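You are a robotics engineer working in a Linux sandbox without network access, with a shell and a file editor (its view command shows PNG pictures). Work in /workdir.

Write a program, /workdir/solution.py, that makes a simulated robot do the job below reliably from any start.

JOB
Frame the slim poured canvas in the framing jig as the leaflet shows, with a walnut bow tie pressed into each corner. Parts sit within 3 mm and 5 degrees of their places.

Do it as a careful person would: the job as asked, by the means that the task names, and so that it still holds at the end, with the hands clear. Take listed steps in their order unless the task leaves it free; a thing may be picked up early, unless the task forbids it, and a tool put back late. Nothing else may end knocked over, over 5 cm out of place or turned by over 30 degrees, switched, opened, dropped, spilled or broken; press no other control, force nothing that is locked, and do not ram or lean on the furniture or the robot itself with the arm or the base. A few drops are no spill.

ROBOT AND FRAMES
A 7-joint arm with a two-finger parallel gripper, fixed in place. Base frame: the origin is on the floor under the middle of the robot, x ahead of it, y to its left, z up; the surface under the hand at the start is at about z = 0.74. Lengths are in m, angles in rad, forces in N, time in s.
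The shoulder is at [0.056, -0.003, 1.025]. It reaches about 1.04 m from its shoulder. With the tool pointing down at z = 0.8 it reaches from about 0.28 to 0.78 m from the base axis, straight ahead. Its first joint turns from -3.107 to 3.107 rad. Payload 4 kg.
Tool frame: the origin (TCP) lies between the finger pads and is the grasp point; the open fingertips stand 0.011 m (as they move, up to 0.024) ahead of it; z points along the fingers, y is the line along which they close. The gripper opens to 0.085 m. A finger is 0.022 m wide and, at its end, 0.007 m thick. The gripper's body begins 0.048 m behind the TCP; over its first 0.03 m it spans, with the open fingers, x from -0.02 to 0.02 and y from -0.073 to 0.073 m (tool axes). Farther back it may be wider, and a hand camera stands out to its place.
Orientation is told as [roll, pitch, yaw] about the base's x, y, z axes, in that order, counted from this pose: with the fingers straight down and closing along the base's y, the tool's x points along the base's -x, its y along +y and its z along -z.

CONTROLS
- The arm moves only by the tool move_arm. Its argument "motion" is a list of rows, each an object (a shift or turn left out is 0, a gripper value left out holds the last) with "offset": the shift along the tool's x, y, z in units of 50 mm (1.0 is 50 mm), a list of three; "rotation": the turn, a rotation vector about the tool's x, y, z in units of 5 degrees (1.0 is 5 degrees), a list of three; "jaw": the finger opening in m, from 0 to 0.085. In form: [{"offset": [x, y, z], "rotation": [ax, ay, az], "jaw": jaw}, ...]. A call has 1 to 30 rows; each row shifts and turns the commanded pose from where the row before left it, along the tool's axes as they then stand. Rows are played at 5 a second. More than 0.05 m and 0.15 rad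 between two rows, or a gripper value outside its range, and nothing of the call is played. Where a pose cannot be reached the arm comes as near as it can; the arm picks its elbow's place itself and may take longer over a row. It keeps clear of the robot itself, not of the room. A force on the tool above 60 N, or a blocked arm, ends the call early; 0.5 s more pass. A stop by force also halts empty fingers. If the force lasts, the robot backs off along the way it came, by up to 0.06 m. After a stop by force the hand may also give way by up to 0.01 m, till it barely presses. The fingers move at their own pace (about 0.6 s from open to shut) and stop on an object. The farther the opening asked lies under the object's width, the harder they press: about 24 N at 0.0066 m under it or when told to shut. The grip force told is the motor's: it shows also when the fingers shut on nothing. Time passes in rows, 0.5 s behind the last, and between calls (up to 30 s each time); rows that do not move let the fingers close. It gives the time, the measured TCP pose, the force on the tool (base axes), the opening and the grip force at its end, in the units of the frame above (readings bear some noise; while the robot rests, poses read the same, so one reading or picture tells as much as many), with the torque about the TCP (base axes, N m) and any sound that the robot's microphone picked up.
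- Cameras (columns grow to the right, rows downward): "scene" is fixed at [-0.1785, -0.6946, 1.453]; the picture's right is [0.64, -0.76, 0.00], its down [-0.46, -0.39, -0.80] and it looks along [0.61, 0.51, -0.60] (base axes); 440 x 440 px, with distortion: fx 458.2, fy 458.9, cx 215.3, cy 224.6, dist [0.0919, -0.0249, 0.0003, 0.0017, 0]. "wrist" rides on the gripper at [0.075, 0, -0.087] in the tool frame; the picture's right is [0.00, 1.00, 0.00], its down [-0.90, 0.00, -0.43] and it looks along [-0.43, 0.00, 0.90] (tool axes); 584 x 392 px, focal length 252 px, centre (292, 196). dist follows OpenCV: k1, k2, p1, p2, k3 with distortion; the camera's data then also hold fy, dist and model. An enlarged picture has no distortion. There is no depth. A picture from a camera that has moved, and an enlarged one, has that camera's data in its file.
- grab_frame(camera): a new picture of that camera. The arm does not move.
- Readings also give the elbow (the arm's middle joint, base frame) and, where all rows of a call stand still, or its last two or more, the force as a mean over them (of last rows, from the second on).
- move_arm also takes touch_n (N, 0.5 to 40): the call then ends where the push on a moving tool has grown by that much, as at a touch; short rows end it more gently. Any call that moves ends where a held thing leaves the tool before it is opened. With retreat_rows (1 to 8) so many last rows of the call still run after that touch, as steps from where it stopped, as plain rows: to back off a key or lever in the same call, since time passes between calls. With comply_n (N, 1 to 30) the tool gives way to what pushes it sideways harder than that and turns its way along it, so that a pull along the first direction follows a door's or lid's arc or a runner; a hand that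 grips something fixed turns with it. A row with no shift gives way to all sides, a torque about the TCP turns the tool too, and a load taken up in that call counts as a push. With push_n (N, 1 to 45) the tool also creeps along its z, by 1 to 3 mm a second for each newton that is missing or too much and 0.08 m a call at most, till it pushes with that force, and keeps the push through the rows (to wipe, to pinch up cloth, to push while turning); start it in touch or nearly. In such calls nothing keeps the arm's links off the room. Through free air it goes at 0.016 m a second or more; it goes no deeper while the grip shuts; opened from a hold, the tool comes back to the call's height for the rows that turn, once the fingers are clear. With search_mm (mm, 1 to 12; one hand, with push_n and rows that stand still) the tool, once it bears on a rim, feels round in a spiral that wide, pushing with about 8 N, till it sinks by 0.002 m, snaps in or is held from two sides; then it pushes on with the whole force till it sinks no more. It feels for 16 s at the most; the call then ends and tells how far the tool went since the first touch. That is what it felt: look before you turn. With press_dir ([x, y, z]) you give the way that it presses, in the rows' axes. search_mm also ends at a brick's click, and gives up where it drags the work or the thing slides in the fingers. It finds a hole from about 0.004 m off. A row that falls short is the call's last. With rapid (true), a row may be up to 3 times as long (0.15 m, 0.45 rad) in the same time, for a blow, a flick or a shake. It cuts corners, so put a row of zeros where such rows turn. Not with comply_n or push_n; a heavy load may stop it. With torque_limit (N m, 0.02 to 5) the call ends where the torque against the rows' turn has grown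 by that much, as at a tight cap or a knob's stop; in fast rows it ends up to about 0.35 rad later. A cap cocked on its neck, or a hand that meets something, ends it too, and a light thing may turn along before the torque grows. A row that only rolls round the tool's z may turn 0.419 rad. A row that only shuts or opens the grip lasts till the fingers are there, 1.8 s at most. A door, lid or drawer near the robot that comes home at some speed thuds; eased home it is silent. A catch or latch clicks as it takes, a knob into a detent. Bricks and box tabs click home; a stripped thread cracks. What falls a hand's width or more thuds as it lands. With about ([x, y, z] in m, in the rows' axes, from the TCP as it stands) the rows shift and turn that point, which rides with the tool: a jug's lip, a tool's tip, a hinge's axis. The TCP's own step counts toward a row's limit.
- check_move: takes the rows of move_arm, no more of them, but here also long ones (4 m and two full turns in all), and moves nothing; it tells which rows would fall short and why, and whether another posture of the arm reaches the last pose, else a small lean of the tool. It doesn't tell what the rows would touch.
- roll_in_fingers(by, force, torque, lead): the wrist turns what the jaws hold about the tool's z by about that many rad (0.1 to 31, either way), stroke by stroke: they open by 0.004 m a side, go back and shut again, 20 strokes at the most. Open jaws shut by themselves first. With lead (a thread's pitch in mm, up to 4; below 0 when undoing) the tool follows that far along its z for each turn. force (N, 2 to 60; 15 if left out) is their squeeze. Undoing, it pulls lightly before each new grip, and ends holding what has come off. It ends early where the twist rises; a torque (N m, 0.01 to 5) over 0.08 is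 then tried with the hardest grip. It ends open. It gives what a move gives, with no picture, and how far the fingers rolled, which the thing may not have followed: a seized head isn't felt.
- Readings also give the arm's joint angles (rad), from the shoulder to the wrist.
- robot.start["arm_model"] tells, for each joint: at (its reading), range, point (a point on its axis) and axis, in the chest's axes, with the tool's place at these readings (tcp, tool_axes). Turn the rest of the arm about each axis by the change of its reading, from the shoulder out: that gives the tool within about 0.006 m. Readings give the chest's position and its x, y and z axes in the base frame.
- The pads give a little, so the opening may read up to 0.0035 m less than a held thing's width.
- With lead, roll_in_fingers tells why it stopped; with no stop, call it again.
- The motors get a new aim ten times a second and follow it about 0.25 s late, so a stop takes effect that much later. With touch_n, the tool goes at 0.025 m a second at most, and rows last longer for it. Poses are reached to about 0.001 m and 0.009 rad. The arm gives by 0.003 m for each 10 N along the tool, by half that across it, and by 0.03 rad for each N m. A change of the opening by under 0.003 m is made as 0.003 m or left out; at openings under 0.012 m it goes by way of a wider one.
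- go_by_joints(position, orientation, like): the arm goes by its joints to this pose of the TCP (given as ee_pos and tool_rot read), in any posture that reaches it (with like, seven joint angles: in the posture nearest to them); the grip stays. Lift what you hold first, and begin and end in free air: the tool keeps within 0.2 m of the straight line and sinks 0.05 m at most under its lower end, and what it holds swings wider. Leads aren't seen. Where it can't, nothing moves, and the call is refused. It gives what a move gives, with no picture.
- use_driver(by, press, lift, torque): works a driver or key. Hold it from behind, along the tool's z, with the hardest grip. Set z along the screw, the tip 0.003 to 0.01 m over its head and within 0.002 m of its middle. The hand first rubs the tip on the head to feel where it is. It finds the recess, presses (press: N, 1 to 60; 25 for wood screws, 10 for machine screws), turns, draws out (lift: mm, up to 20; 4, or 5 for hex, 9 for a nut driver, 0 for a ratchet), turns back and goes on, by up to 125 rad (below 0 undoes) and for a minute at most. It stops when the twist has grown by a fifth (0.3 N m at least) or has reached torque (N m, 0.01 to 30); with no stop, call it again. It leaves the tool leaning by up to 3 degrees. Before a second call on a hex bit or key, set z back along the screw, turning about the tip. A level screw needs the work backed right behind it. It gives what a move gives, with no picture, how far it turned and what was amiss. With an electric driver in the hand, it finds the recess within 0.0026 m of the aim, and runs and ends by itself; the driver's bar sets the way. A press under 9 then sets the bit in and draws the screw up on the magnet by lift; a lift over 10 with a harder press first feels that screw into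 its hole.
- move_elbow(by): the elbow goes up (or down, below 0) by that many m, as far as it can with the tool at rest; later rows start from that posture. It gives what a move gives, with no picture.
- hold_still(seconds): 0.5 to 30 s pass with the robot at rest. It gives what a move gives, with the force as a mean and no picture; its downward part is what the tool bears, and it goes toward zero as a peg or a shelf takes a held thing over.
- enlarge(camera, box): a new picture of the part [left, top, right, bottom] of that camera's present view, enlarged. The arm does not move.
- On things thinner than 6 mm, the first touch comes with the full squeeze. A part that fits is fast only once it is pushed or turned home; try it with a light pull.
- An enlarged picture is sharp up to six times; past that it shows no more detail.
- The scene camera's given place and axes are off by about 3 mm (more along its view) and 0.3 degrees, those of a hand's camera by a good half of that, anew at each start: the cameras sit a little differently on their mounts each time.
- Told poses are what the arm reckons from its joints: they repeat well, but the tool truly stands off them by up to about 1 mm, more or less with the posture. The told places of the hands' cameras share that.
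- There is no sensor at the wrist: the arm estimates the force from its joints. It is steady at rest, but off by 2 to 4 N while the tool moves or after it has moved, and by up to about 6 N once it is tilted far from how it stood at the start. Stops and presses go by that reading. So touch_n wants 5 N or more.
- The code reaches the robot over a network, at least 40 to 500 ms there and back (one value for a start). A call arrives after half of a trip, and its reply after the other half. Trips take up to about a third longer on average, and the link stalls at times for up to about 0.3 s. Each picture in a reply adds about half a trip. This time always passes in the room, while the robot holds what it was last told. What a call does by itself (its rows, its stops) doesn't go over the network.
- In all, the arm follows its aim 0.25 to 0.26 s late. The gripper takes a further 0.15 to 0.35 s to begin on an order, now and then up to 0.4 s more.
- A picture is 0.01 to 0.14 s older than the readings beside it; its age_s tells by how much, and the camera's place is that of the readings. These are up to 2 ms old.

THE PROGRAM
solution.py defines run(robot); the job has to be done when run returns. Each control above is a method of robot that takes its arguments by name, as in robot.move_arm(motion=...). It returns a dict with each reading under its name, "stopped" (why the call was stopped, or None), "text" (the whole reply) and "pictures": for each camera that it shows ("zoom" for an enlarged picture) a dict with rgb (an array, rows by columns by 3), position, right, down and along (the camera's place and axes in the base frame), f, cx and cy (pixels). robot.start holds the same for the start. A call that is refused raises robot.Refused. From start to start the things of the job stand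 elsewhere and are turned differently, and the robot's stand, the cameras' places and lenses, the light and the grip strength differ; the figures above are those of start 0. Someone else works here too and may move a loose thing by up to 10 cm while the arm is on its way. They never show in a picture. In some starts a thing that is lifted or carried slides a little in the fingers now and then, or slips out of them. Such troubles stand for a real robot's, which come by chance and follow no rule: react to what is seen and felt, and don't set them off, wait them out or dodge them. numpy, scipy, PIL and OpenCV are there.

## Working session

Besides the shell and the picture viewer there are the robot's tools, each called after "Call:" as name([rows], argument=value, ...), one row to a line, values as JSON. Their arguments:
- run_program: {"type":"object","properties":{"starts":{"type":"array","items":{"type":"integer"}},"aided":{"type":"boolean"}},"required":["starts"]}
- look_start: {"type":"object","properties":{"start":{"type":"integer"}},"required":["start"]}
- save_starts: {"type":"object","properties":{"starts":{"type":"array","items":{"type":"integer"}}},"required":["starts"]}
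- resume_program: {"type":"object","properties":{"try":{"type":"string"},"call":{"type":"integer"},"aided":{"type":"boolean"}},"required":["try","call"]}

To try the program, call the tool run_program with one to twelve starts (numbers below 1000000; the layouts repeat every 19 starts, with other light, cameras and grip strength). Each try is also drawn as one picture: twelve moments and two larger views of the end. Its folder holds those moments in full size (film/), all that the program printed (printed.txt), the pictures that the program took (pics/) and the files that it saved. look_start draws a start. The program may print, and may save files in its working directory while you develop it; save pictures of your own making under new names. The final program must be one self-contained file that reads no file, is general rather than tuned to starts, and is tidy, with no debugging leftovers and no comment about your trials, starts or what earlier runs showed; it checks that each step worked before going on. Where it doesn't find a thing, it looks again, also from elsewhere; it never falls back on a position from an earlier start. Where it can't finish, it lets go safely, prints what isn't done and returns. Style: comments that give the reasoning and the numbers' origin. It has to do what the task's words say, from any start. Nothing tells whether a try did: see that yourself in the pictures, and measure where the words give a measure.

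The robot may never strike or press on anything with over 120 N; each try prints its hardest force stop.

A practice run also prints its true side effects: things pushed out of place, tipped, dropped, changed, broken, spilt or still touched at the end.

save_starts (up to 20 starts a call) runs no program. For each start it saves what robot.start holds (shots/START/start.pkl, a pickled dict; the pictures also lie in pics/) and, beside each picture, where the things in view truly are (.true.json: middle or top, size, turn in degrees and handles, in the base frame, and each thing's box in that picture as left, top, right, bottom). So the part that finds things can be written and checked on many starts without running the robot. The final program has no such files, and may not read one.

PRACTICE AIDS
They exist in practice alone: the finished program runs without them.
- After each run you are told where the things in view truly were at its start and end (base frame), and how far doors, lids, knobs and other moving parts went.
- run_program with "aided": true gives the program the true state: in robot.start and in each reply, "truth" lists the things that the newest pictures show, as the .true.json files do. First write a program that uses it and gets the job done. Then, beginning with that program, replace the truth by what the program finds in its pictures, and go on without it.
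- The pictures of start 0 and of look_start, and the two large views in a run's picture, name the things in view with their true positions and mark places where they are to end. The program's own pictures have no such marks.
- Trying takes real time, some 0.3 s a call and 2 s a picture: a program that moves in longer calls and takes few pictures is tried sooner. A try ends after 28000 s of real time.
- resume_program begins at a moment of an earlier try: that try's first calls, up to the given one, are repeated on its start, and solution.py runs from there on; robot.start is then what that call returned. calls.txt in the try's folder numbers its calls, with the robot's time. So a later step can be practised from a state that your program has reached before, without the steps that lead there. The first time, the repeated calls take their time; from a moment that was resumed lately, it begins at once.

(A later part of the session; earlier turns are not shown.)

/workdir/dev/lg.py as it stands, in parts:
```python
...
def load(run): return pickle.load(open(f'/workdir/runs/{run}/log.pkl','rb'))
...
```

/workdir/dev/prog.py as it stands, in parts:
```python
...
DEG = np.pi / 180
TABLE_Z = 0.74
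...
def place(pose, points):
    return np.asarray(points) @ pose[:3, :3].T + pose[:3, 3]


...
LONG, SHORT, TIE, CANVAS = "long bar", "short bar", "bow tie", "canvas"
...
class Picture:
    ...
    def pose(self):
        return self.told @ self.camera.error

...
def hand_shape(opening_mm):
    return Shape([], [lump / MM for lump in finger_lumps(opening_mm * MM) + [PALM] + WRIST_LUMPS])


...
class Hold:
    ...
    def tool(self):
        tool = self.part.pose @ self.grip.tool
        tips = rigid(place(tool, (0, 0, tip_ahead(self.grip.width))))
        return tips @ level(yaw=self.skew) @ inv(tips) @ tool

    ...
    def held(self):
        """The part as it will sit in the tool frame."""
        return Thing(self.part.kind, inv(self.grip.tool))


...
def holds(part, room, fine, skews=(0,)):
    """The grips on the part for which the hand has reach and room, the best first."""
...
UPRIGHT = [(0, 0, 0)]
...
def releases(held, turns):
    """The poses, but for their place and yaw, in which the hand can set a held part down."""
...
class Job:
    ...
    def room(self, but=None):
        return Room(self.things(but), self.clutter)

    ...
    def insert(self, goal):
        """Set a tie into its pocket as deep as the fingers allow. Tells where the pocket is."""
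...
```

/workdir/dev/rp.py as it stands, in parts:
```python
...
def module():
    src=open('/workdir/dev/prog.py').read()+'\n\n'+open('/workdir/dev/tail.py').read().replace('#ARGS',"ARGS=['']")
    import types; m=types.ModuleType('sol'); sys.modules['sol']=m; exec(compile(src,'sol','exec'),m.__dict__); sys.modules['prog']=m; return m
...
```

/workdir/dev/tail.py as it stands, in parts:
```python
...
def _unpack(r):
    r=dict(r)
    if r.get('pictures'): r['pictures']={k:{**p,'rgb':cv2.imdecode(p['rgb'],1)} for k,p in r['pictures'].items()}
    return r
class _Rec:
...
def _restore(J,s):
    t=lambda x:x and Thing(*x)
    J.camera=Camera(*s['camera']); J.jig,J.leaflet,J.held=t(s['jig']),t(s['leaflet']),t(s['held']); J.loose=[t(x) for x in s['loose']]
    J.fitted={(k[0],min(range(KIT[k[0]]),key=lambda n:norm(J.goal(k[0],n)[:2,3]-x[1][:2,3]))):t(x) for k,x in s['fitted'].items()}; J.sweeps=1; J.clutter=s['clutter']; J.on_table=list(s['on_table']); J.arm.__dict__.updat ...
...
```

Call:
run_program(starts=[19,121,22,26,128,160,175,134,174,178,41,151])

```text
start 19: the program ran to its end; ended at 407 s after 237 calls; force stops 0; side effects: none; picture: runs/030_start19/film.png
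truly, at the start (base frame, m): long frame bar middle [0.417, 0.21, 0.749], turned -39.0 degrees; short frame bar middle [0.347, -0.338, 0.749], turned -150.0 degrees; long frame bar middle [0.564, 0.214, 0.749], turned -89.0 degrees; short frame bar middle [0.35, -0.171, 0.749], turned 121.0 degrees; walnut bow tie middle [0.359, -0.551, 0.747], turned 46.0 degrees; walnut bow tie middle [0.483, -0.378, 0.747], turned -106.0 degrees; walnut bow tie middle [0.434, -0.508, 0.747], turned 2.0 degrees; walnut bow tie middle [0.524, -0.459, 0.747], turned 69.0 degrees; slim poured canvas middle [0.662, 0.223, 0.75], turned -111.0 degrees
truly, at the end (base frame, m): long frame bar middle [0.505, -0.13, 0.761], turned -90.0 degrees; short frame bar middle [0.545, -0.037, 0.761], turned 180.0 degrees; long frame bar middle [0.585, -0.13, 0.761], turned 90.0 degrees; short frame bar middle [0.546, -0.223, 0.761], turned 0.0 degrees; walnut bow tie middle [0.499, -0.229, 0.765], turned -45.0 degrees; walnut bow tie middle [0.592, -0.229, 0.765], turned 45.0 degrees; walnut bow tie middle [0.499, -0.03, 0.765], turned 43.0 degrees; walnut bow tie middle [0.591, -0.031, 0.765], turned -45.0 degrees; slim poured canvas middle [0.545, -0.13, 0.768], turned -90.0 degrees; frame leaflet middle [0.798, -0.25, 0.873], turned -91.0 degrees
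The canvas is framed.
calls 237 cpu 23 surprises 0

start 121: the program ran to its end; ended at 627 s after 465 calls; force stops 0; side effects: none; picture: runs/030_start121/film.png
truly, at the start (base frame, m): long frame bar middle [0.377, 0.164, 0.749], turned 147.0 degrees; short frame bar middle [0.322, -0.062, 0.749], turned 75.0 degrees; long frame bar middle [0.582, 0.247, 0.749], turned -91.0 degrees; short frame bar middle [0.5, -0.326, 0.749], turned 32.0 degrees; walnut bow tie middle [0.607, -0.396, 0.747], turned -130.0 degrees; walnut bow tie middle [0.415, -0.158, 0.747], turned -173.0 degrees; walnut bow tie middle [0.617, -0.332, 0.747], turned 31.0 degrees; walnut bow tie middle [0.673, -0.078, 0.747], turned -35.0 degrees; slim poured canvas middle [0.74, 0.221, 0.75], turned 116.0 degrees; frame leaflet middle [0.819, -0.147, 0.873], turned -90.0 degrees
truly, at the end (base frame, m): long frame bar middle [0.585, -0.079, 0.761], turned 90.0 degrees; short frame bar middle [0.545, -0.173, 0.761], turned 0.0 degrees; long frame bar middle [0.505, -0.08, 0.761], turned -90.0 degrees; short frame bar middle [0.545, 0.013, 0.761], turned 180.0 degrees; walnut bow tie middle [0.499, -0.179, 0.765], turned -45.0 degrees; walnut bow tie middle [0.591, -0.179, 0.765], turned -134.0 degrees; walnut bow tie middle [0.499, 0.02, 0.765], turned -134.0 degrees; walnut bow tie middle [0.591, 0.019, 0.765], turned 135.0 degrees; slim poured canvas middle [0.545, -0.079, 0.768], turned -90.0 degrees; frame leaflet middle [0.819, -0.147, 0.873], turned -90.0 degrees
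The canvas is framed.
On the way: a bow tie does not go into its pocket
calls 465 cpu 32 surprises 1

start 22: the program ran to its end; ended at 480 s after 274 calls; force stops 0; side effects: none; picture: runs/030_start22/film.png
truly, at the start (base frame, m): long frame bar middle [0.378, 0.082, 0.749], turned 178.0 degrees; short frame bar middle [0.412, -0.274, 0.749], turned -36.0 degrees; long frame bar middle [0.555, 0.159, 0.749], turned -91.0 degrees; short frame bar middle [0.419, -0.442, 0.749], turned -104.0 degrees; walnut bow tie middle [0.62, -0.671, 0.747], turned -102.0 degrees; walnut bow tie middle [0.565, -0.359, 0.747], turned -133.0 degrees; walnut bow tie middle [0.673, -0.162, 0.747], turned 120.0 degrees; walnut bow tie middle [0.601, -0.41, 0.747], turned 66.0 degrees; slim poured canvas middle [0.68, 0.086, 0.75], turned 89.0 degrees
truly, at the end (base frame, m): long frame bar middle [0.585, -0.18, 0.761], turned 90.0 degrees; short frame bar middle [0.545, -0.273, 0.761], turned 0.0 degrees; long frame bar middle [0.505, -0.18, 0.761], turned -90.0 degrees; short frame bar middle [0.545, -0.087, 0.761], turned 180.0 degrees; walnut bow tie middle [0.499, -0.279, 0.765], turned -45.0 degrees; walnut bow tie middle [0.591, -0.081, 0.765], turned -45.0 degrees; walnut bow tie middle [0.59, -0.279, 0.765], turned -135.0 degrees; walnut bow tie middle [0.499, -0.081, 0.765], turned 44.0 degrees; slim poured canvas middle [0.545, -0.18, 0.768], turned -90.0 degrees; frame leaflet middle [0.845, -0.243, 0.873], turned -81.0 degrees
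The canvas is framed.
calls 274 cpu 24 surprises 0

start 26: the program ran to its end; ended at 957 s after 578 calls; force stops 0; side effects: none; picture: runs/030_start26/film.png
truly, at the start (base frame, m): long frame bar middle [0.377, 0.165, 0.749], turned 147.0 degrees; short frame bar middle [0.322, -0.062, 0.749], turned 75.0 degrees; long frame bar middle [0.582, 0.247, 0.749], turned -91.0 degrees; short frame bar middle [0.5, -0.326, 0.749], turned 32.0 degrees; walnut bow tie middle [0.607, -0.396, 0.747], turned -130.0 degrees; walnut bow tie middle [0.415, -0.158, 0.747], turned -173.0 degrees; walnut bow tie middle [0.618, -0.332, 0.747], turned 31.0 degrees; walnut bow tie middle [0.673, -0.078, 0.747], turned -35.0 degrees; slim poured canvas middle [0.74, 0.221, 0.75], turned 116.0 degrees; frame leaflet middle [0.819, -0.147, 0.873], turned -90.0 degrees
truly, at the end (base frame, m): long frame bar middle [0.505, -0.079, 0.761], turned -90.0 degrees; short frame bar middle [0.545, -0.173, 0.761], turned 0.0 degrees; long frame bar middle [0.585, -0.08, 0.761], turned 90.0 degrees; short frame bar middle [0.545, 0.013, 0.761], turned -180.0 degrees; walnut bow tie middle [0.499, 0.019, 0.765], turned 46.0 degrees; walnut bow tie middle [0.591, 0.019, 0.765], turned -45.0 degrees; walnut bow tie middle [0.591, -0.179, 0.765], turned -136.0 degrees; walnut bow tie middle [0.499, -0.179, 0.765], turned -45.0 degrees; slim poured canvas middle [0.544, -0.08, 0.768], turned -90.0 degrees; frame leaflet middle [0.819, -0.147, 0.873], turned -90.0 degrees
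The canvas is framed.
On the way: a part has slipped from the fingers
calls 578 cpu 100 surprises 4

start 128: the program ran to its end; ended at 2386 s after 845 calls; force stops 0; side effects: none; picture: runs/030_start128/film.png
truly, at the start (base frame, m): long frame bar middle [0.335, 0.382, 0.749], turned -105.0 degrees; short frame bar middle [0.379, 0.183, 0.749], turned -66.0 degrees; long frame bar middle [0.564, 0.402, 0.749], turned -68.0 degrees; short frame bar middle [0.459, -0.331, 0.749], turned -91.0 degrees; walnut bow tie middle [0.703, -0.274, 0.747], turned -74.0 degrees; walnut bow tie middle [0.348, -0.25, 0.747], turned -134.0 degrees; walnut bow tie middle [0.665, -0.254, 0.747], turned -175.0 degrees; walnut bow tie middle [0.405, -0.201, 0.747], turned -94.0 degrees; slim poured canvas middle [0.779, 0.394, 0.75], turned -119.0 degrees; frame leaflet middle [0.808, 0.065, 0.873], turned -96.0 degrees
truly, at the end (base frame, m): long frame bar middle [0.505, 0.07, 0.761], turned -90.0 degrees; short frame bar middle [0.545, -0.024, 0.761], turned 0.0 degrees; long frame bar middle [0.586, 0.069, 0.761], turned 90.0 degrees; short frame bar middle [0.546, 0.163, 0.761], turned 180.0 degrees; walnut bow tie middle [0.591, -0.029, 0.765], turned -135.0 degrees; walnut bow tie middle [0.499, 0.169, 0.765], turned 44.0 degrees; walnut bow tie middle [0.499, -0.029, 0.765], turned 135.0 degrees; walnut bow tie middle [0.592, 0.169, 0.765], turned -46.0 degrees; slim poured canvas middle [0.546, 0.069, 0.768], turned -90.0 degrees; frame leaflet middle [0.808, 0.065, 0.873], turned -96.0 degrees
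The canvas is framed.
On the way: a part has slipped from the fingers
calls 845 cpu 5322 surprises 5

start 160: the program ran to its end; ended at 445 s after 272 calls; force stops 0; side effects: none; picture: runs/030_start160/film.png
truly, at the start (base frame, m): long frame bar middle [0.38, 0.109, 0.749], turned -112.0 degrees; short frame bar middle [0.363, -0.18, 0.749], turned 51.0 degrees; long frame bar middle [0.597, 0.216, 0.749], turned -102.0 degrees; short frame bar middle [0.406, -0.537, 0.749], turned -96.0 degrees; walnut bow tie middle [0.566, -0.385, 0.747], turned 102.0 degrees; walnut bow tie middle [0.732, -0.431, 0.747], turned -174.0 degrees; walnut bow tie middle [0.537, -0.308, 0.747], turned -1.0 degrees; walnut bow tie middle [0.62, -0.428, 0.747], turned -15.0 degrees; slim poured canvas middle [0.741, 0.217, 0.75], turned -70.0 degrees; frame leaflet middle [0.82, -0.142, 0.873], turned -84.0 degrees
truly, at the end (base frame, m): long frame bar middle [0.585, -0.08, 0.761], turned 90.0 degrees; short frame bar middle [0.546, 0.013, 0.761], turned -180.0 degrees; long frame bar middle [0.505, -0.08, 0.761], turned -90.0 degrees; short frame bar middle [0.545, -0.173, 0.761], turned 0.0 degrees; walnut bow tie middle [0.591, 0.019, 0.765], turned -45.0 degrees; walnut bow tie middle [0.499, -0.18, 0.765], turned -45.0 degrees; walnut bow tie middle [0.591, -0.179, 0.765], turned -136.0 degrees; walnut bow tie middle [0.5, 0.019, 0.765], turned -135.0 degrees; slim poured canvas middle [0.545, -0.081, 0.768], turned -90.0 degrees; frame leaflet middle [0.82, -0.142, 0.873], turned -84.0 degrees
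The canvas is framed.
calls 272 cpu 28 surprises 0

start 175: the program ran to its end; ended at 441 s after 272 calls; force stops 0; side effects: none; picture: runs/030_start175/film.png
truly, at the start (base frame, m): long frame bar middle [0.371, 0.21, 0.749], turned -129.0 degrees; short frame bar middle [0.452, 0.002, 0.749], turned -100.0 degrees; long frame bar middle [0.522, 0.247, 0.749], turned -87.0 degrees; short frame bar middle [0.616, -0.278, 0.749], turned -135.0 degrees; walnut bow tie middle [0.444, -0.344, 0.747], turned -58.0 degrees; walnut bow tie middle [0.728, -0.413, 0.747], turned 133.0 degrees; walnut bow tie middle [0.336, -0.113, 0.747], turned 104.0 degrees; walnut bow tie middle [0.626, -0.377, 0.747], turned 144.0 degrees; slim poured canvas middle [0.81, 0.254, 0.75], turned 1.0 degrees; frame leaflet middle [0.854, -0.107, 0.873], turned -84.0 degrees
truly, at the end (base frame, m): long frame bar middle [0.635, -0.03, 0.761], turned 90.0 degrees; short frame bar middle [0.596, -0.124, 0.761], turned 0.0 degrees; long frame bar middle [0.555, -0.031, 0.761], turned -90.0 degrees; short frame bar middle [0.595, 0.063, 0.761], turned -180.0 degrees; walnut bow tie middle [0.641, 0.068, 0.765], turned 135.0 degrees; walnut bow tie middle [0.55, -0.13, 0.765], turned 135.0 degrees; walnut bow tie middle [0.642, -0.129, 0.765], turned 45.0 degrees; walnut bow tie middle [0.549, 0.068, 0.765], turned 45.0 degrees; slim poured canvas middle [0.595, -0.03, 0.768], turned -90.0 degrees; frame leaflet middle [0.854, -0.107, 0.873], turned -84.0 degrees
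The canvas is framed.
calls 272 cpu 24 surprises 0

start 134: the program ran to its end; ended at 1293 s after 650 calls; force stops 0; side effects: none; picture: runs/030_start134/film.png
truly, at the start (base frame, m): long frame bar middle [0.389, 0.461, 0.749], turned -96.0 degrees; short frame bar middle [0.362, 0.051, 0.749], turned -8.0 degrees; long frame bar middle [0.516, 0.491, 0.749], turned -84.0 degrees; short frame bar middle [0.539, -0.081, 0.749], turned 90.0 degrees; walnut bow tie middle [0.762, -0.2, 0.747], turned 113.0 degrees; walnut bow tie middle [0.69, -0.017, 0.747], turned -171.0 degrees; walnut bow tie middle [0.585, -0.185, 0.747], turned -50.0 degrees; walnut bow tie middle [0.321, -0.109, 0.747], turned -13.0 degrees; slim poured canvas middle [0.632, 0.452, 0.75], turned 60.0 degrees
truly, at the end (base frame, m): long frame bar middle [0.505, 0.17, 0.761], turned -90.0 degrees; short frame bar middle [0.545, 0.077, 0.761], turned 0.0 degrees; long frame bar middle [0.586, 0.17, 0.761], turned 90.0 degrees; short frame bar middle [0.546, 0.263, 0.761], turned 180.0 degrees; walnut bow tie middle [0.592, 0.071, 0.765], turned 45.0 degrees; walnut bow tie middle [0.591, 0.269, 0.765], turned -45.0 degrees; walnut bow tie middle [0.5, 0.269, 0.765], turned -135.0 degrees; walnut bow tie middle [0.499, 0.071, 0.765], turned -45.0 degrees; slim poured canvas middle [0.545, 0.169, 0.768], turned -90.0 degrees; frame leaflet middle [0.844, 0.083, 0.873], turned -91.0 degrees
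The canvas is framed.
On the way: a part has slipped from the fingers; the fingers missed a bow tie; a bow tie is not where it was
calls 650 cpu 1200 surprises 6

start 174: the program ran to its end; ended at 352 s after 262 calls; force stops 0; side effects: none; picture: runs/030_start174/film.png
truly, at the start (base frame, m): long frame bar middle [0.378, 0.082, 0.749], turned 178.0 degrees; short frame bar middle [0.412, -0.274, 0.749], turned -36.0 degrees; long frame bar middle [0.555, 0.159, 0.749], turned -91.0 degrees; short frame bar middle [0.419, -0.442, 0.749], turned -104.0 degrees; walnut bow tie middle [0.62, -0.671, 0.747], turned -102.0 degrees; walnut bow tie middle [0.565, -0.359, 0.747], turned -133.0 degrees; walnut bow tie middle [0.673, -0.162, 0.747], turned 120.0 degrees; walnut bow tie middle [0.601, -0.41, 0.747], turned 66.0 degrees; slim poured canvas middle [0.68, 0.086, 0.75], turned 89.0 degrees
truly, at the end (base frame, m): long frame bar middle [0.585, -0.18, 0.761], turned 90.0 degrees; short frame bar middle [0.545, -0.274, 0.761], turned 0.0 degrees; long frame bar middle [0.505, -0.18, 0.761], turned -90.0 degrees; short frame bar middle [0.545, -0.087, 0.761], turned 180.0 degrees; walnut bow tie middle [0.499, -0.279, 0.765], turned -45.0 degrees; walnut bow tie middle [0.591, -0.082, 0.765], turned -45.0 degrees; walnut bow tie middle [0.499, -0.081, 0.765], turned -135.0 degrees; walnut bow tie middle [0.591, -0.279, 0.765], turned 45.0 degrees; slim poured canvas middle [0.546, -0.179, 0.768], turned -90.0 degrees; frame leaflet middle [0.845, -0.243, 0.873], turned -81.0 degrees
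The canvas is framed.
calls 262 cpu 24 surprises 0

start 178: the program ran to its end; ended at 474 s after 257 calls; force stops 0; side effects: none; picture: runs/030_start178/film.png
truly, at the start (base frame, m): long frame bar middle [0.377, 0.164, 0.749], turned 147.0 degrees; short frame bar middle [0.322, -0.062, 0.749], turned 75.0 degrees; long frame bar middle [0.582, 0.247, 0.749], turned -91.0 degrees; short frame bar middle [0.5, -0.326, 0.749], turned 32.0 degrees; walnut bow tie middle [0.607, -0.396, 0.747], turned -130.0 degrees; walnut bow tie middle [0.415, -0.158, 0.747], turned -173.0 degrees; walnut bow tie middle [0.617, -0.332, 0.747], turned 31.0 degrees; walnut bow tie middle [0.673, -0.078, 0.747], turned -35.0 degrees; slim poured canvas middle [0.74, 0.221, 0.75], turned 116.0 degrees
truly, at the end (base frame, m): long frame bar middle [0.585, -0.08, 0.761], turned 90.0 degrees; short frame bar middle [0.545, -0.173, 0.761], turned 0.0 degrees; long frame bar middle [0.505, -0.08, 0.761], turned -90.0 degrees; short frame bar middle [0.545, 0.013, 0.761], turned 180.0 degrees; walnut bow tie middle [0.499, 0.019, 0.765], turned -135.0 degrees; walnut bow tie middle [0.499, -0.179, 0.765], turned -45.0 degrees; walnut bow tie middle [0.59, -0.18, 0.765], turned 43.0 degrees; walnut bow tie middle [0.591, 0.019, 0.765], turned 134.0 degrees; slim poured canvas middle [0.544, -0.08, 0.768], turned -90.0 degrees; frame leaflet middle [0.819, -0.147, 0.873], turned -90.0 degrees
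The canvas is framed.
calls 257 cpu 24 surprises 0

start 41: the program ran to its end; ended at 537 s after 293 calls; force stops 0; side effects: none; picture: runs/030_start41/film.png
truly, at the start (base frame, m): long frame bar middle [0.378, 0.082, 0.749], turned 178.0 degrees; short frame bar middle [0.412, -0.274, 0.749], turned -36.0 degrees; long frame bar middle [0.555, 0.159, 0.749], turned -91.0 degrees; short frame bar middle [0.419, -0.442, 0.749], turned -104.0 degrees; walnut bow tie middle [0.62, -0.671, 0.747], turned -102.0 degrees; walnut bow tie middle [0.565, -0.359, 0.747], turned -133.0 degrees; walnut bow tie middle [0.673, -0.162, 0.747], turned 120.0 degrees; walnut bow tie middle [0.601, -0.41, 0.747], turned 66.0 degrees; slim poured canvas middle [0.68, 0.086, 0.75], turned 89.0 degrees
truly, at the end (base frame, m): long frame bar middle [0.585, -0.18, 0.761], turned 90.0 degrees; short frame bar middle [0.545, -0.274, 0.761], turned 0.0 degrees; long frame bar middle [0.505, -0.181, 0.761], turned -90.0 degrees; short frame bar middle [0.546, -0.087, 0.761], turned -180.0 degrees; walnut bow tie middle [0.499, -0.279, 0.765], turned -45.0 degrees; walnut bow tie middle [0.499, -0.082, 0.765], turned -135.0 degrees; walnut bow tie middle [0.591, -0.279, 0.765], turned -135.0 degrees; walnut bow tie middle [0.591, -0.081, 0.765], turned 135.0 degrees; slim poured canvas middle [0.545, -0.18, 0.768], turned -90.0 degrees; frame leaflet middle [0.845, -0.243, 0.873], turned -81.0 degrees
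The canvas is framed.
On the way: a part has slipped from the fingers
calls 293 cpu 30 surprises 1

start 151: the program ran to its end; ended at 496 s after 348 calls; force stops 0; side effects: none; picture: runs/030_start151/film.png
truly, at the start (base frame, m): long frame bar middle [0.449, 0.337, 0.749], turned 8.0 degrees; short frame bar middle [0.401, -0.148, 0.749], turned -74.0 degrees; long frame bar middle [0.729, 0.366, 0.749], turned 68.0 degrees; short frame bar middle [0.613, -0.302, 0.749], turned 26.0 degrees; walnut bow tie middle [0.456, 0.049, 0.747], turned 81.0 degrees; walnut bow tie middle [0.769, -0.233, 0.747], turned 93.0 degrees; walnut bow tie middle [0.468, -0.444, 0.747], turned 130.0 degrees; walnut bow tie middle [0.709, -0.139, 0.747], turned 16.0 degrees; slim poured canvas middle [0.707, 0.137, 0.75], turned -62.0 degrees
truly, at the end (base frame, m): long frame bar middle [0.555, -0.03, 0.761], turned -90.0 degrees; short frame bar middle [0.595, 0.063, 0.761], turned 180.0 degrees; long frame bar middle [0.635, -0.03, 0.761], turned 90.0 degrees; short frame bar middle [0.595, -0.123, 0.761], turned 0.0 degrees; walnut bow tie middle [0.64, 0.07, 0.765], turned 135.0 degrees; walnut bow tie middle [0.549, -0.129, 0.765], turned 135.0 degrees; walnut bow tie middle [0.641, -0.129, 0.765], turned 44.0 degrees; walnut bow tie middle [0.548, 0.069, 0.765], turned -135.0 degrees; slim poured canvas middle [0.595, -0.03, 0.768], turned -90.0 degrees; frame leaflet middle [0.9, -0.005, 0.873], turned -89.0 degrees
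The canvas is framed.
On the way: a part has slipped from the fingers
calls 348 cpu 36 surprises 1
```

```bash
cd /workdir
for s in 128 134; do echo == $s; cat runs/030_start$s/notes.txt | grep -v -E "halves|held|peck|press|laid|settled|in jig| grip " | awk '$1>100' | cut -c1-165; done
```

```text
== 128
101 look short bar 0.99 320 [-0.28 -0.10 -0.02]
115 MOVE bow tie 0 [404.12 -203.06 747.00] -> [591.65 167.52] skew 0.00 lean 0.00 cost 0.00
125 look bow tie 0.98 0.70 328 [1.32 -0.02 -0.84]
128 look bow tie 0.98 0.60 445 [-0.12 0.10 -0.05]
146 MOVE bow tie 2 [701.93 -276.89 747.00] -> [590.50 -30.48] skew 0.00 lean 0.00 cost 0.00
154 look bow tie 0.99 0.72 335 [2.05 -1.43 -0.41]
157 look bow tie 0.99 0.67 446 [0.06 -0.37 -0.02]
170 MOVE bow tie 3 [663.92 -257.89 747.00] -> [498.50 -29.95] skew 0.00 lean 0.00 cost 0.00
176 look bow tie 0.98 0.71 333 [0.84 3.08 0.85]
179 look bow tie 0.98 0.58 442 [0.31 0.21 -0.05]
181 SURPRISE a part has slipped from the fingers
203 survey 25776 c[0.78  0.391] b[ 0.686 -0.253] b[ 0.348 -0.251]
209 MOVE bow tie 3 [685.57 -253.47 747.00] -> [498.50 -29.95] skew 0.00 lean 0.00 cost 0.00
215 look bow tie 0.99 0.72 339 [0.72 2.48 1.84]
218 look bow tie 0.98 0.64 446 [0.13 0.20 -0.02]
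234 MOVE bow tie 1 [347.92 -251.06 747.00] -> [499.65 168.05] skew 0.00 lean 0.00 cost 0.00
238 look bow tie 0.95 0.70 340 [0.42 1.07 0.81]
241 look bow tie 0.99 0.50 448 [0.16 0.07 -0.01]
244 SURPRISE a part has slipped from the fingers
266 survey 21945 c[0.785 0.401] b[ 0.427 -0.121]
272 MOVE bow tie 1 [426.94 -120.60 747.00] -> [499.65 168.05] skew 0.00 lean 0.00 cost 0.00
276 look bow tie 0.41 0.39 337 [0.37 -0.75 1.14]
282 examine bow tie [426.94 -120.60 747.00] [428.80 -120.28 746.00] [0.00 -1.00 0.00] 90.55
282 MOVE bow tie None [428.80 -120.28 746.00] -> [391.90 -174.55] skew 45.00 lean 30.00 cost 6.68
284 look bow tie 0.85 0.68 267 [-0.42 -0.00 0.00]
287 look bow tie 0.86 0.51 322 [0.28 -0.00 0.00]
293 SURPRISE a part has slipped from the fingers
315 survey 27621 c[0.78  0.391] b[ 0.338 -0.269]
321 MOVE bow tie 1 [338.48 -268.66 747.00] -> [499.65 168.05] skew 0.00 lean 0.00 cost 0.00
325 look bow tie 0.32 0.33 331 [1.13 -1.43 3.92]
331 examine bow tie [338.48 -268.66 747.00] [340.00 -266.60 746.00] [-0.00 1.00 0.00] 114.46
331 MOVE bow tie None [340.00 -266.60 746.00] -> [365.01 -218.16] skew 0.00 lean 0.00 cost 0.00
333 look bow tie 0.90 0.47 336 [0.03 0.00 -0.00]
336 look bow tie 0.83 0.49 449 [-0.01 0.00 -0.00]
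340 down [-0.16 -0.05 1.05]
342 MOVE bow tie None [371.38 -215.26 746.00] -> [335.69 -254.20] skew 0.00 lean 0.00 cost 0.00
344 look bow tie 0.83 0.57 287 [-0.50 0.00 0.00]
347 look bow tie 0.83 0.46 394 [0.26 0.00 0.00]
351 down [0.33 1.10 0.17]
353 MOVE bow tie None [342.06 -251.31 746.00] -> [372.06 -207.95] skew 0.00 lean 0.00 cost 0.00
355 look bow tie 0.82 0.67 288 [0.31 0.00 0.00]
358 look bow tie 0.82 0.64 397 [0.03 0.00 0.00]
361 SURPRISE a part has slipped from the fingers
383 survey 23569 c[0.785 0.4  ] b[ 0.377 -0.191]
389 MOVE bow tie 1 [376.62 -190.66 747.00] -> [499.65 168.05] skew 0.00 lean 0.00 cost 0.00
394 look bow tie 0.28 0.32 340 [1.19 -0.91 -4.91]
400 examine bow tie [376.62 -190.66 747.00] [375.71 -189.76 746.00] [-0.00 1.00 0.00] 118.18
400 MOVE bow tie None [375.71 -189.76 746.00] -> [395.77 -235.28] skew 0.00 lean 0.00 cost 0.00
402 look bow tie 0.89 0.52 317 [0.07 0.00 -0.00]
405 look bow tie 0.82 0.46 449 [0.18 0.00 -0.00]
409 down [-0.40 0.11 0.51]
411 MOVE bow tie None [401.94 -231.97 746.00] -> [354.84 -231.72] skew 0.00 lean 0.00 cost 0.00
413 look bow tie 0.83 0.56 288 [-0.41 0.00 0.00]
416 look bow tie 0.84 0.64 397 [0.05 0.00 0.00]
420 down [-0.12 -0.09 0.39]
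422 MOVE bow tie None [361.01 -228.41 746.00] -> [387.44 -182.78] skew 0.00 lean 0.00 cost 0.00
424 look bow tie 0.83 0.67 287 [-0.60 0.00 0.00]
427 look bow tie 0.85 0.52 397 [0.35 0.00 0.00]
431 down [-0.16 0.02 -0.45]
433 MOVE bow tie None [393.61 -179.47 746.00] -> [362.22 -222.00] skew 0.00 lean 0.00 cost 0.00
435 look bow tie 0.84 0.67 287 [-0.06 0.00 0.00]
438 look bow tie 0.84 0.66 398 [0.16 0.00 0.00]
442 down [0.14 0.23 -0.09]
444 MOVE bow tie None [368.39 -218.70 746.00] -> [332.63 -257.49] skew 0.00 lean 0.00 cost 0.00
446 look bow tie 0.83 0.67 290 [-0.31 0.00 0.00]
449 look bow tie 0.84 0.50 397 [0.29 0.00 0.00]
453 down [-0.14 -0.19 0.11]
455 MOVE bow tie None [338.80 -254.18 746.00] -> [369.66 -211.51] skew 0.00 lean 0.00 cost 0.00
457 look bow tie 0.83 0.60 289 [-0.37 0.00 0.00]
460 look bow tie 0.87 0.66 398 [0.05 0.00 0.00]
464 down [-0.35 -0.06 0.12]
466 MOVE bow tie None [375.83 -208.20 746.00] -> [341.23 -248.06] skew 0.00 lean 0.00 cost 0.00
468 look bow tie 0.83 0.68 288 [-0.67 0.00 0.00]
471 look bow tie 0.86 0.64 398 [0.11 0.00 0.00]
475 down [-0.05 -0.05 -0.40]
477 MOVE bow tie None [347.40 -244.76 746.00] -> [376.63 -200.92] skew 0.00 lean 0.00 cost 0.00
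479 look bow tie 0.83 0.75 287 [-1.42 0.00 0.00]
482 look bow tie 0.88 0.52 396 [0.27 0.00 0.00]
486 down [-0.47 -0.00 -0.91]
488 MOVE bow tie None [382.80 -197.62 746.00] -> [349.38 -238.51] skew 0.00 lean 0.00 cost 0.00
490 look bow tie 0.85 0.68 288 [-0.68 0.00 0.00]
493 look bow tie 0.88 0.54 394 [0.33 0.00 0.00]
497 down [-0.66 -0.05 0.18]
499 MOVE bow tie None [355.55 -235.20 746.00] -> [383.14 -190.28] skew 0.00 lean 0.00 cost 0.00
501 look bow tie 0.82 0.59 287 [-1.17 0.00 0.00]
504 look bow tie 0.82 0.65 399 [-0.25 0.00 0.00]
508 down [-1.10 -0.26 -0.24]
510 MOVE bow tie None [389.31 -186.98 746.00] -> [357.07 -228.85] skew 0.00 lean 0.00 cost 0.00
512 look bow tie 0.82 0.55 288 [-0.92 0.00 0.00]
515 look bow tie 0.86 0.65 395 [-0.01 0.00 0.00]
519 down [-0.17 2.05 -0.60]
521 MOVE bow tie None [363.24 -225.54 746.00] -> [389.18 -179.62] skew 0.00 lean 0.00 cost 0.00
523 look bow tie 0.89 0.67 287 [-0.35 0.00 0.00]
526 look bow tie 0.86 0.66 395 [0.24 0.00 0.00]
530 down [-0.50 -0.00 0.15]
532 MOVE bow tie None [395.35 -176.31 746.00] -> [364.32 -219.12] skew 0.00 lean 0.00 cost 0.00
534 look bow tie 0.83 0.67 287 [-0.67 0.00 0.00]
537 look bow tie 0.84 0.65 398 [-0.19 0.00 0.00]
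541 down [-0.20 0.02 -0.24]
543 MOVE bow tie None [370.49 -215.81 746.00] -> [335.04 -254.90] skew 0.00 lean 0.00 cost 0.00
545 look bow tie 0.83 0.68 285 [-0.34 0.00 0.00]
548 look bow tie 0.85 0.51 395 [0.17 0.00 0.00]
552 down [-0.50 0.04 -0.28]
554 MOVE bow tie None [341.21 -251.60 746.00] -> [371.63 -208.59] skew 0.00 lean 0.00 cost 0.00
556 look bow tie 0.83 0.67 287 [-0.49 0.00 0.00]
559 look bow tie 0.84 0.65 397 [-0.13 0.00 0.00]
563 down [-0.10 -0.19 -1.08]
565 MOVE bow tie None [377.80 -205.29 746.00] -> [343.52 -245.44] skew 0.00 lean 0.00 cost 0.00
567 look bow tie 0.83 0.73 288 [-0.59 0.00 0.00]
570 look bow tie 0.83 0.65 397 [-0.12 0.00 0.00]
574 down [0.12 -0.27 -0.37]
576 MOVE bow tie None [349.69 -242.14 746.00] -> [378.47 -197.99] skew 0.00 lean 0.00 cost 0.00
578 look bow tie 0.82 0.68 287 [-0.52 0.00 0.00]
581 look bow tie 0.90 0.66 395 [0.11 0.00 0.00]
585 down [-0.54 -0.26 -0.18]
587 MOVE bow tie None [384.64 -194.69 746.00] -> [351.54 -235.85] skew 0.00 lean 0.00 cost 0.00
589 look bow tie 0.83 0.69 287 [-1.04 0.00 0.00]
592 look bow tie 0.85 0.48 395 [0.15 0.00 0.00]
596 down [-0.12 0.12 -0.06]
598 MOVE bow tie None [357.71 -232.55 746.00] -> [384.85 -187.34] skew 0.00 lean 0.00 cost 0.00
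600 look bow tie 0.83 0.67 288 [-0.06 0.00 0.00]
603 look bow tie 0.89 0.65 397 [-0.16 0.00 0.00]
607 down [-0.79 -0.19 -0.16]
609 MOVE bow tie None [391.02 -184.04 746.00] -> [359.12 -226.17] skew 0.00 lean 0.00 cost 0.00
611 look bow tie 0.83 0.67 288 [-1.00 0.00 0.00]
614 look bow tie 0.88 0.65 394 [0.34 0.00 0.00]
618 down [-0.65 0.12 -0.02]
620 MOVE bow tie None [365.29 -222.87 746.00] -> [390.77 -176.68] skew 0.00 lean 0.00 cost 0.00
622 look bow tie 0.83 0.67 288 [-0.53 0.00 0.00]
625 look bow tie 0.84 0.65 393 [-0.23 0.00 0.00]
629 down [-1.32 -0.16 -0.33]
631 MOVE bow tie None [396.94 -173.37 746.00] -> [414.13 -123.37] skew 0.00 lean 0.00 cost 0.00
633 look bow tie 0.83 0.67 289 [-1.02 0.00 0.00]
636 look bow tie 0.84 0.64 395 [0.26 0.00 0.00]
640 down [-0.65 -0.26 0.25]
642 MOVE bow tie None [420.30 -120.06 746.00] -> [395.74 -167.04] skew 0.00 lean 0.00 cost 0.00
644 look bow tie 0.82 0.67 288 [-0.52 0.00 0.00]
647 look bow tie 0.86 0.65 396 [-0.06 0.00 0.00]
651 down [-1.06 -0.15 0.36]
653 MOVE bow tie None [401.91 -163.73 746.00] -> [372.31 -207.57] skew 0.00 lean 0.00 cost 0.00
655 look bow tie 0.83 0.68 288 [-0.96 0.00 -0.00]
658 look bow tie 0.85 0.65 395 [0.09 0.00 0.00]
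662 down [-0.76 -0.05 0.62]
664 MOVE bow tie None [378.48 -204.27 746.00] -> [344.31 -244.52] skew 0.00 lean 0.00 cost 0.00
666 look bow tie 0.83 0.56 290 [-0.63 0.00 0.00]
669 look bow tie 0.88 0.51 395 [-0.37 0.00 0.00]
673 down [-0.57 0.22 -0.44]
675 MOVE bow tie None [350.48 -241.21 746.00] -> [379.11 -196.97] skew 0.00 lean 0.00 cost 0.00
677 look bow tie 0.82 0.67 289 [-0.45 0.00 0.00]
680 look bow tie 0.85 0.67 395 [-0.01 0.00 0.00]
684 down [-0.65 0.02 0.24]
686 MOVE bow tie None [385.28 -193.66 746.00] -> [352.29 -234.92] skew 0.00 lean 0.00 cost 0.00
688 look bow tie 0.83 0.67 288 [-1.19 0.00 0.00]
691 look bow tie 0.84 0.64 396 [0.35 0.00 0.00]
695 down [-0.93 0.13 0.12]
697 MOVE bow tie None [358.46 -231.62 746.00] -> [385.44 -186.31] skew 0.00 lean 0.00 cost 0.00
699 look bow tie 0.83 0.67 289 [-1.24 0.00 0.00]
702 look bow tie 0.87 0.54 398 [-0.38 0.00 0.00]
706 down [-0.93 -0.17 -0.39]
708 MOVE bow tie None [391.61 -183.01 746.00] -> [359.82 -225.23] skew 0.00 lean 0.00 cost 0.00
710 look bow tie 0.82 0.67 288 [-0.32 0.00 0.00]
713 look bow tie 0.84 0.64 394 [0.17 0.00 0.00]
717 down [-0.38 -0.19 -0.68]
719 MOVE bow tie None [365.99 -221.93 746.00] -> [329.87 -260.37] skew 0.00 lean 0.00 cost 0.00
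721 look bow tie 0.83 0.46 289 [-0.59 0.00 0.00]
724 look bow tie 0.85 0.66 394 [0.10 0.00 0.00]
728 down [-0.92 -0.16 -0.11]
730 MOVE bow tie None [336.04 -257.07 746.00] -> [367.41 -214.77] skew 0.00 lean 0.00 cost 0.00
732 look bow tie 0.83 0.69 288 [-0.83 0.00 0.00]
735 look bow tie 0.83 0.66 395 [0.24 0.00 0.00]
739 down [-0.26 0.02 -0.20]
741 MOVE bow tie None [373.58 -211.46 746.00] -> [338.61 -251.00] skew 0.00 lean 0.00 cost 0.00
743 look bow tie 0.82 0.66 289 [-0.05 0.00 0.00]
746 look bow tie 0.87 0.66 395 [-0.06 0.00 0.00]
748 SURPRISE a part has slipped from the fingers
770 survey 20917 c[0.785 0.401] b[ 0.361 -0.225]
776 MOVE bow tie 1 [360.93 -225.01 747.00] -> [499.65 168.05] skew 0.00 lean 0.00 cost 0.00
781 look bow tie 0.99 0.71 332 [0.38 0.69 -1.43]
784 look bow tie 0.95 0.52 447 [0.35 -0.30 -0.04]
797 MOVE canvas None [785.27 400.54 750.00] -> [611.96 352.66] skew 0.00 lean 30.00 cost 1.50
799 look canvas 0.83 168 [5.83 1.83 0.08]
799 MOVE canvas None [786.49 406.53 750.00] -> [609.95 355.78] skew 0.00 lean 30.00 cost 1.50
801 look canvas 0.71 187 [-4.50 0.28 -0.00]
801 MOVE canvas None [784.08 402.72 750.00] -> [610.89 354.32] skew 0.00 lean 30.00 cost 1.50
803 look canvas 0.72 187 [-4.66 0.22 -0.01]
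809 examine canvas [781.64 398.74 750.00] [779.11 393.26 750.00] [-0.00 0.00 1.00] 61.23
809 MOVE canvas None [779.11 393.26 750.00] -> [613.45 350.31] skew 0.00 lean 30.00 cost 1.50
811 look canvas 0.93 192 [-0.55 0.12 -0.01]
814 look canvas 0.85 183 [-0.16 -0.21 -0.03]
818 down [0.60 -0.16 0.53]
820 MOVE canvas 0 [613.45 350.31 750.00] -> [545.07 68.79] skew 0.00 lean 0.00 cost 0.00
822 look canvas 0.79 250 [0.84 -1.26 0.19]
825 look canvas 0.90 216 [1.27 -0.02 0.07]
== 134
107 MOVE bow tie 0 [585.41 -186.02 747.00] -> [591.43 269.03] skew 0.00 lean 0.00 cost 0.00
117 look bow tie 0.98 0.72 341 [1.25 -0.80 -0.36]
120 look bow tie 0.92 0.61 449 [-0.29 0.34 -0.03]
123 SURPRISE a part has slipped from the fingers
145 survey 22735 c[0.631 0.453] b[ 0.32  -0.107] b[ 0.689 -0.016] b[ 0.762 -0.2  ] b[ 0.637 -0.042]
151 MOVE bow tie 0 [637.18 -41.97 747.00] -> [591.43 269.03] skew 0.00 lean 0.00 cost 0.00
161 look bow tie 0.38 0.32 336 [0.86 0.78 -3.04]
167 examine bow tie [637.18 -41.97 747.00] [637.52 -40.69 746.00] [0.00 1.00 0.00] 11.88
167 MOVE bow tie 0 [689.32 -15.63 747.00] -> [591.43 269.03] skew 0.00 lean 0.00 cost 0.00
178 look bow tie 0.96 0.68 337 [-0.06 -1.18 -5.16]
181 look bow tie 0.97 0.62 460 [-0.12 -0.03 -0.06]
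198 MOVE bow tie None [320.10 -106.75 747.00] -> [380.54 -113.37] skew 0.00 lean 15.00 cost 0.80
200 look bow tie 0.96 0.50 324 [-1.41 2.01 0.88]
203 look bow tie 0.89 0.61 456 [0.01 0.04 0.07]
207 down [-1.71 0.14 0.00]
209 MOVE bow tie 3 [380.54 -113.37 747.00] -> [498.61 71.41] skew 0.00 lean 0.00 cost 0.00
217 look bow tie 0.95 0.69 344 [-2.20 0.32 0.40]
220 look bow tie 0.98 0.55 462 [-0.13 -0.26 -0.03]
242 MOVE bow tie None [761.56 -199.53 747.00] -> [689.03 -182.59] skew 0.00 lean 15.00 cost 0.80
244 look bow tie 0.95 0.65 315 [-0.82 -0.53 -3.75]
247 look bow tie 0.97 0.61 464 [-0.23 -0.15 0.03]
251 down [-1.10 -0.14 -0.21]
253 MOVE bow tie 2 [689.03 -182.59 747.00] -> [590.61 71.03] skew 0.00 lean 0.00 cost 0.00
259 look bow tie 0.98 0.70 346 [-0.99 0.04 -0.23]
262 look bow tie 0.97 0.59 462 [0.15 -0.33 0.04]
277 MOVE bow tie None [637.52 -40.69 746.00] -> [604.59 -76.94] skew 0.00 lean 0.00 cost 0.00
279 look bow tie 0.85 0.57 338 [-0.11 0.00 -0.00]
282 look bow tie 0.86 0.55 477 [-0.14 0.00 -0.00]
286 down [-0.36 -0.30 0.10]
288 MOVE bow tie None [606.03 -83.79 746.00] -> [562.33 -113.52] skew 0.00 lean 0.00 cost 0.00
290 look bow tie 0.84 0.70 288 [-0.33 -0.00 0.00]
293 look bow tie 0.73 0.63 397 [-0.12 -0.00 0.00]
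297 down [-0.32 0.11 0.65]
299 MOVE bow tie None [563.77 -120.37 746.00] -> [584.69 -164.92] skew 0.00 lean 0.00 cost 0.00
301 look bow tie 0.83 0.66 286 [-0.15 -0.00 0.00]
304 look bow tie 0.70 0.61 395 [-0.09 -0.00 0.00]
308 down [-0.79 0.31 0.88]
310 MOVE bow tie None [586.13 -171.77 746.00] -> [627.45 -142.22] skew 0.00 lean 0.00 cost 0.00
312 look bow tie 0.83 0.72 291 [-0.43 -0.00 0.00]
315 look bow tie 0.72 0.32 396 [-0.25 -0.00 0.00]
319 down [-1.08 -0.29 0.90]
321 MOVE bow tie None [628.89 -149.07 746.00] -> [647.29 -198.72] skew 0.00 lean 0.00 cost 0.00
323 look bow tie 0.84 0.66 286 [-0.81 -0.00 0.00]
326 look bow tie 0.74 0.37 395 [-0.29 -0.00 0.00]
330 down [-0.20 -0.09 0.96]
332 MOVE bow tie None [648.73 -205.57 746.00] -> [688.91 -183.02] skew 0.00 lean 30.00 cost 2.93
335 look bow tie 0.65 0.62 286 [0.80 -0.00 0.00]
335 MOVE bow tie None [649.69 -206.44 746.00] -> [621.16 -165.28] skew -45.00 lean 30.00 cost 6.68
337 look bow tie 0.71 0.69 266 [-0.20 0.00 -0.00]
340 look bow tie 0.66 0.58 372 [0.29 0.00 -0.00]
343 SURPRISE the fingers missed a bow tie
365 survey 21845 c[0.633 0.451] b[ 0.653 -0.202]
371 MOVE bow tie 1 [652.93 -202.18 747.00] -> [499.43 269.41] skew 0.00 lean 0.00 cost 0.00
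375 look bow tie 0.28 0.30 330 [0.73 1.76 1.88]
381 examine bow tie [652.93 -202.18 747.00] [652.13 -200.65 746.00] [0.00 1.00 0.00] 58.09
381 MOVE bow tie None [652.13 -200.65 746.00] -> [693.54 -166.31] skew 0.00 lean 0.00 cost 0.00
383 look bow tie 0.84 0.59 333 [-0.27 0.00 -0.00]
386 look bow tie 0.79 0.53 472 [0.08 0.00 -0.00]
390 down [1.18 0.00 0.04]
392 MOVE bow tie None [699.48 -170.01 746.00] -> [679.69 -212.15] skew 0.00 lean 0.00 cost 0.00
394 look bow tie 0.75 0.66 285 [1.09 -0.00 0.00]
397 look bow tie 0.70 0.63 396 [-0.22 -0.00 0.00]
401 down [1.43 -0.08 0.86]
403 MOVE bow tie None [685.63 -215.85 746.00] -> [692.61 -169.79] skew 0.00 lean 0.00 cost 0.00
405 look bow tie 0.74 0.66 286 [1.99 0.00 0.00]
408 look bow tie 0.68 0.53 396 [-0.84 -0.00 -0.00]
412 SURPRISE a part has slipped from the fingers
434 survey 24128 c[0.631 0.452] b[ 0.692 -0.216]
440 MOVE bow tie 1 [692.46 -216.49 747.00] -> [499.43 269.41] skew 0.00 lean 0.00 cost 0.00
445 look bow tie 0.27 0.32 335 [-1.19 -0.35 -3.54]
451 examine bow tie [692.46 -216.49 747.00] [692.95 -218.01 746.00] [-0.00 1.00 0.00] 129.24
451 MOVE bow tie None [692.95 -218.01 746.00] -> [695.72 -157.73] skew 22.00 lean 30.00 cost 4.76
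453 look bow tie 0.75 0.55 263 [0.11 -0.00 -0.00]
456 look bow tie 0.68 0.49 365 [0.21 0.00 -0.00]
459 SURPRISE the fingers missed a bow tie
481 survey 23220 c[0.631 0.453] b[ 0.68  -0.235]
487 MOVE bow tie 1 [680.15 -234.88 747.00] -> [499.43 269.41] skew 0.00 lean 0.00 cost 0.00
491 look bow tie 0.26 0.30 338 [1.87 0.46 6.71]
497 examine bow tie [680.15 -234.88 747.00] [681.27 -233.49 746.00] [-0.00 -1.00 0.00] 11.65
497 MOVE bow tie None [681.27 -233.49 746.00] -> [691.09 -175.35] skew -45.00 lean 30.00 cost 6.68
499 look bow tie 0.80 0.70 263 [-0.20 -0.00 0.00]
502 look bow tie 0.75 0.65 369 [-0.05 -0.00 -0.00]
508 SURPRISE a part has slipped from the fingers
530 survey 21524 c[0.631 0.452] b[ 0.823 -0.564]
536 MOVE bow tie None [823.40 -564.08 747.00] -> [636.47 -310.98] skew 0.00 lean 46.00 cost 2.67
539 look bow tie 0.07 0.04 313 [-0.66 -0.08 0.33]
545 examine bow tie [823.40 -564.08 747.00] nothing
545 SURPRISE a bow tie is not where it was
566 survey 25849 c[0.633 0.451] b[ 0.735 -0.127]
572 MOVE bow tie None [735.30 -126.62 747.00] -> [693.28 -167.28] skew 0.00 lean 15.00 cost 1.42
574 look bow tie 0.30 0.30 325 [1.04 2.10 3.95]
580 examine bow tie [735.30 -126.62 747.00] [733.85 -125.25 746.00] [0.00 -1.00 0.00] 95.31
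580 MOVE bow tie None [733.85 -125.25 746.00] -> [668.69 -117.87] skew 8.00 lean 30.00 cost 3.60
582 look bow tie 0.76 0.66 264 [-0.44 0.00 0.00]
585 look bow tie 0.74 0.52 373 [-0.05 -0.00 -0.00]
591 down [0.57 0.65 -0.09]
593 MOVE bow tie 1 [668.17 -119.60 747.00] -> [499.43 269.41] skew 0.00 lean 0.00 cost 0.00
597 look bow tie 0.95 0.71 341 [0.05 -2.70 -0.53]
600 look bow tie 0.96 0.62 462 [-0.02 -0.24 -0.02]
616 MOVE canvas 0 [632.57 451.23 750.00] -> [545.02 170.22] skew 0.00 lean 0.00 cost 0.38
618 look canvas 0.94 289 [-0.35 -1.86 0.04]
621 look canvas 0.85 248 [0.07 0.32 0.01]
```

```bash
cd /workdir && cat > dev/t_side.py <<'E'
import sys,time; sys.path.insert(0,'dev')
import rp,lg,g,numpy as np,pickle,cv2
np.set_printoptions(precision=1,suppress=True,linewidth=170)
P=rp.module(); P.note=lambda *a:0; globals().update({k:v for k,v in vars(P).items() if not k.startswith('_')})
def job(run,n):
    D=lg.load(run); S=pickle.load(open(f'runs/{run}/snaps.pkl','rb'))
    class R: start=P._unpack(D['start']); Refused=KeyError
    P._REC=P._Rec(R()); J=Job(R()); P._restore(J,S[n]); return J
if __name__=='__main__':
  for run,n in (('030_start128',282),('030_start128',342),('030_start134',277),('030_start134',288)):
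    J=job(run,n); tie=[p for p in J.loose if p.kind==TIE][0]; room=J.room(but=tie)
    t0=time.time(); H=holds(tie,room,False,{0}); print(run,n,tie.middle*1e3,'top',tie.pose[:3,2],len(H),'%.1fs'%(time.time()-t0))
    for h in [h for h in H if releases(h.held,UPRIGHT)][:12]:
        R=releases(h.held,UPRIGHT)
        print('  c%.1f w%.0f lean%.0f'%(h.cost,h.grip.width*1e3,np.arccos(-h.tool[2,2])/DEG),[ '%.0f:%.1f'%(np.arccos(-(r@inv(h.held.pose))[2,2])/DEG,(place(r@inv(h.held.pose),hand_shape(round(h.grip.width*1e3)).corners)[:,2].min()-TABLE_Z)*1e3) for r in R])
E
python dev/t_side.py
```

```text
030_start128 282 [ 428.8 -120.3  746. ] top [-1. -0.  0.] 92 0.7s
030_start128 342 [ 371.4 -215.3  746. ] top [0.9 0.4 0. ] 87 0.5s
  c1.7 w20 lean30 ['45:-6.6']
  c2.0 w20 lean30 ['45:-2.8']
  c2.1 w20 lean38 ['37:-4.0']
  c2.2 w20 lean30 ['45:-6.6']
  c2.5 w20 lean30 ['45:-2.8']
  c2.7 w20 lean46 ['44:-5.1', '29:-0.7']
  c2.7 w20 lean38 ['37:-4.0']
  c2.9 w20 lean38 ['37:-0.1']
  c2.9 w20 lean30 ['45:1.1']
  c3.4 w20 lean46 ['44:-5.1', '29:-0.7']
  c3.4 w20 lean30 ['45:1.1']
  c3.5 w20 lean38 ['37:-0.1']
030_start134 277 [637.5 -40.7 746. ] top [ 0.2 -1.   0. ] 76 0.7s
  c1.7 w20 lean30 ['45:-6.6']
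  c2.0 w20 lean30 ['45:-2.8']
  c2.1 w20 lean38 ['37:-4.0']
  c2.2 w20 lean30 ['45:-6.6']
  c2.5 w20 lean30 ['45:-2.8']
  c2.7 w20 lean46 ['44:-5.1', '29:-0.7']
  c2.7 w20 lean38 ['37:-4.0']
  c2.9 w20 lean38 ['37:-0.1']
  c2.9 w20 lean30 ['45:1.1']
  c3.4 w20 lean46 ['44:-5.1', '29:-0.7']
  c3.4 w20 lean30 ['45:1.1']
  c3.5 w20 lean38 ['37:-0.1']
030_start134 288 [606.  -83.8 746. ] top [ 0.2 -1.  -0. ] 85 0.8s
  c1.7 w20 lean30 ['45:-6.6']
  c2.0 w20 lean30 ['45:-2.8']
  c2.1 w20 lean38 ['37:-4.0']
  c2.2 w20 lean30 ['45:-6.6']
  c2.5 w20 lean30 ['45:-2.8']
  c2.7 w20 lean46 ['44:-5.1', '29:-0.7']
  c2.7 w20 lean38 ['37:-4.0']
  c2.9 w20 lean38 ['37:-0.1']
  c2.9 w20 lean30 ['45:1.1']
  c3.4 w20 lean46 ['44:-5.1', '29:-0.7']
  c3.4 w20 lean30 ['45:1.1']
  c3.5 w20 lean38 ['37:-0.1']
```

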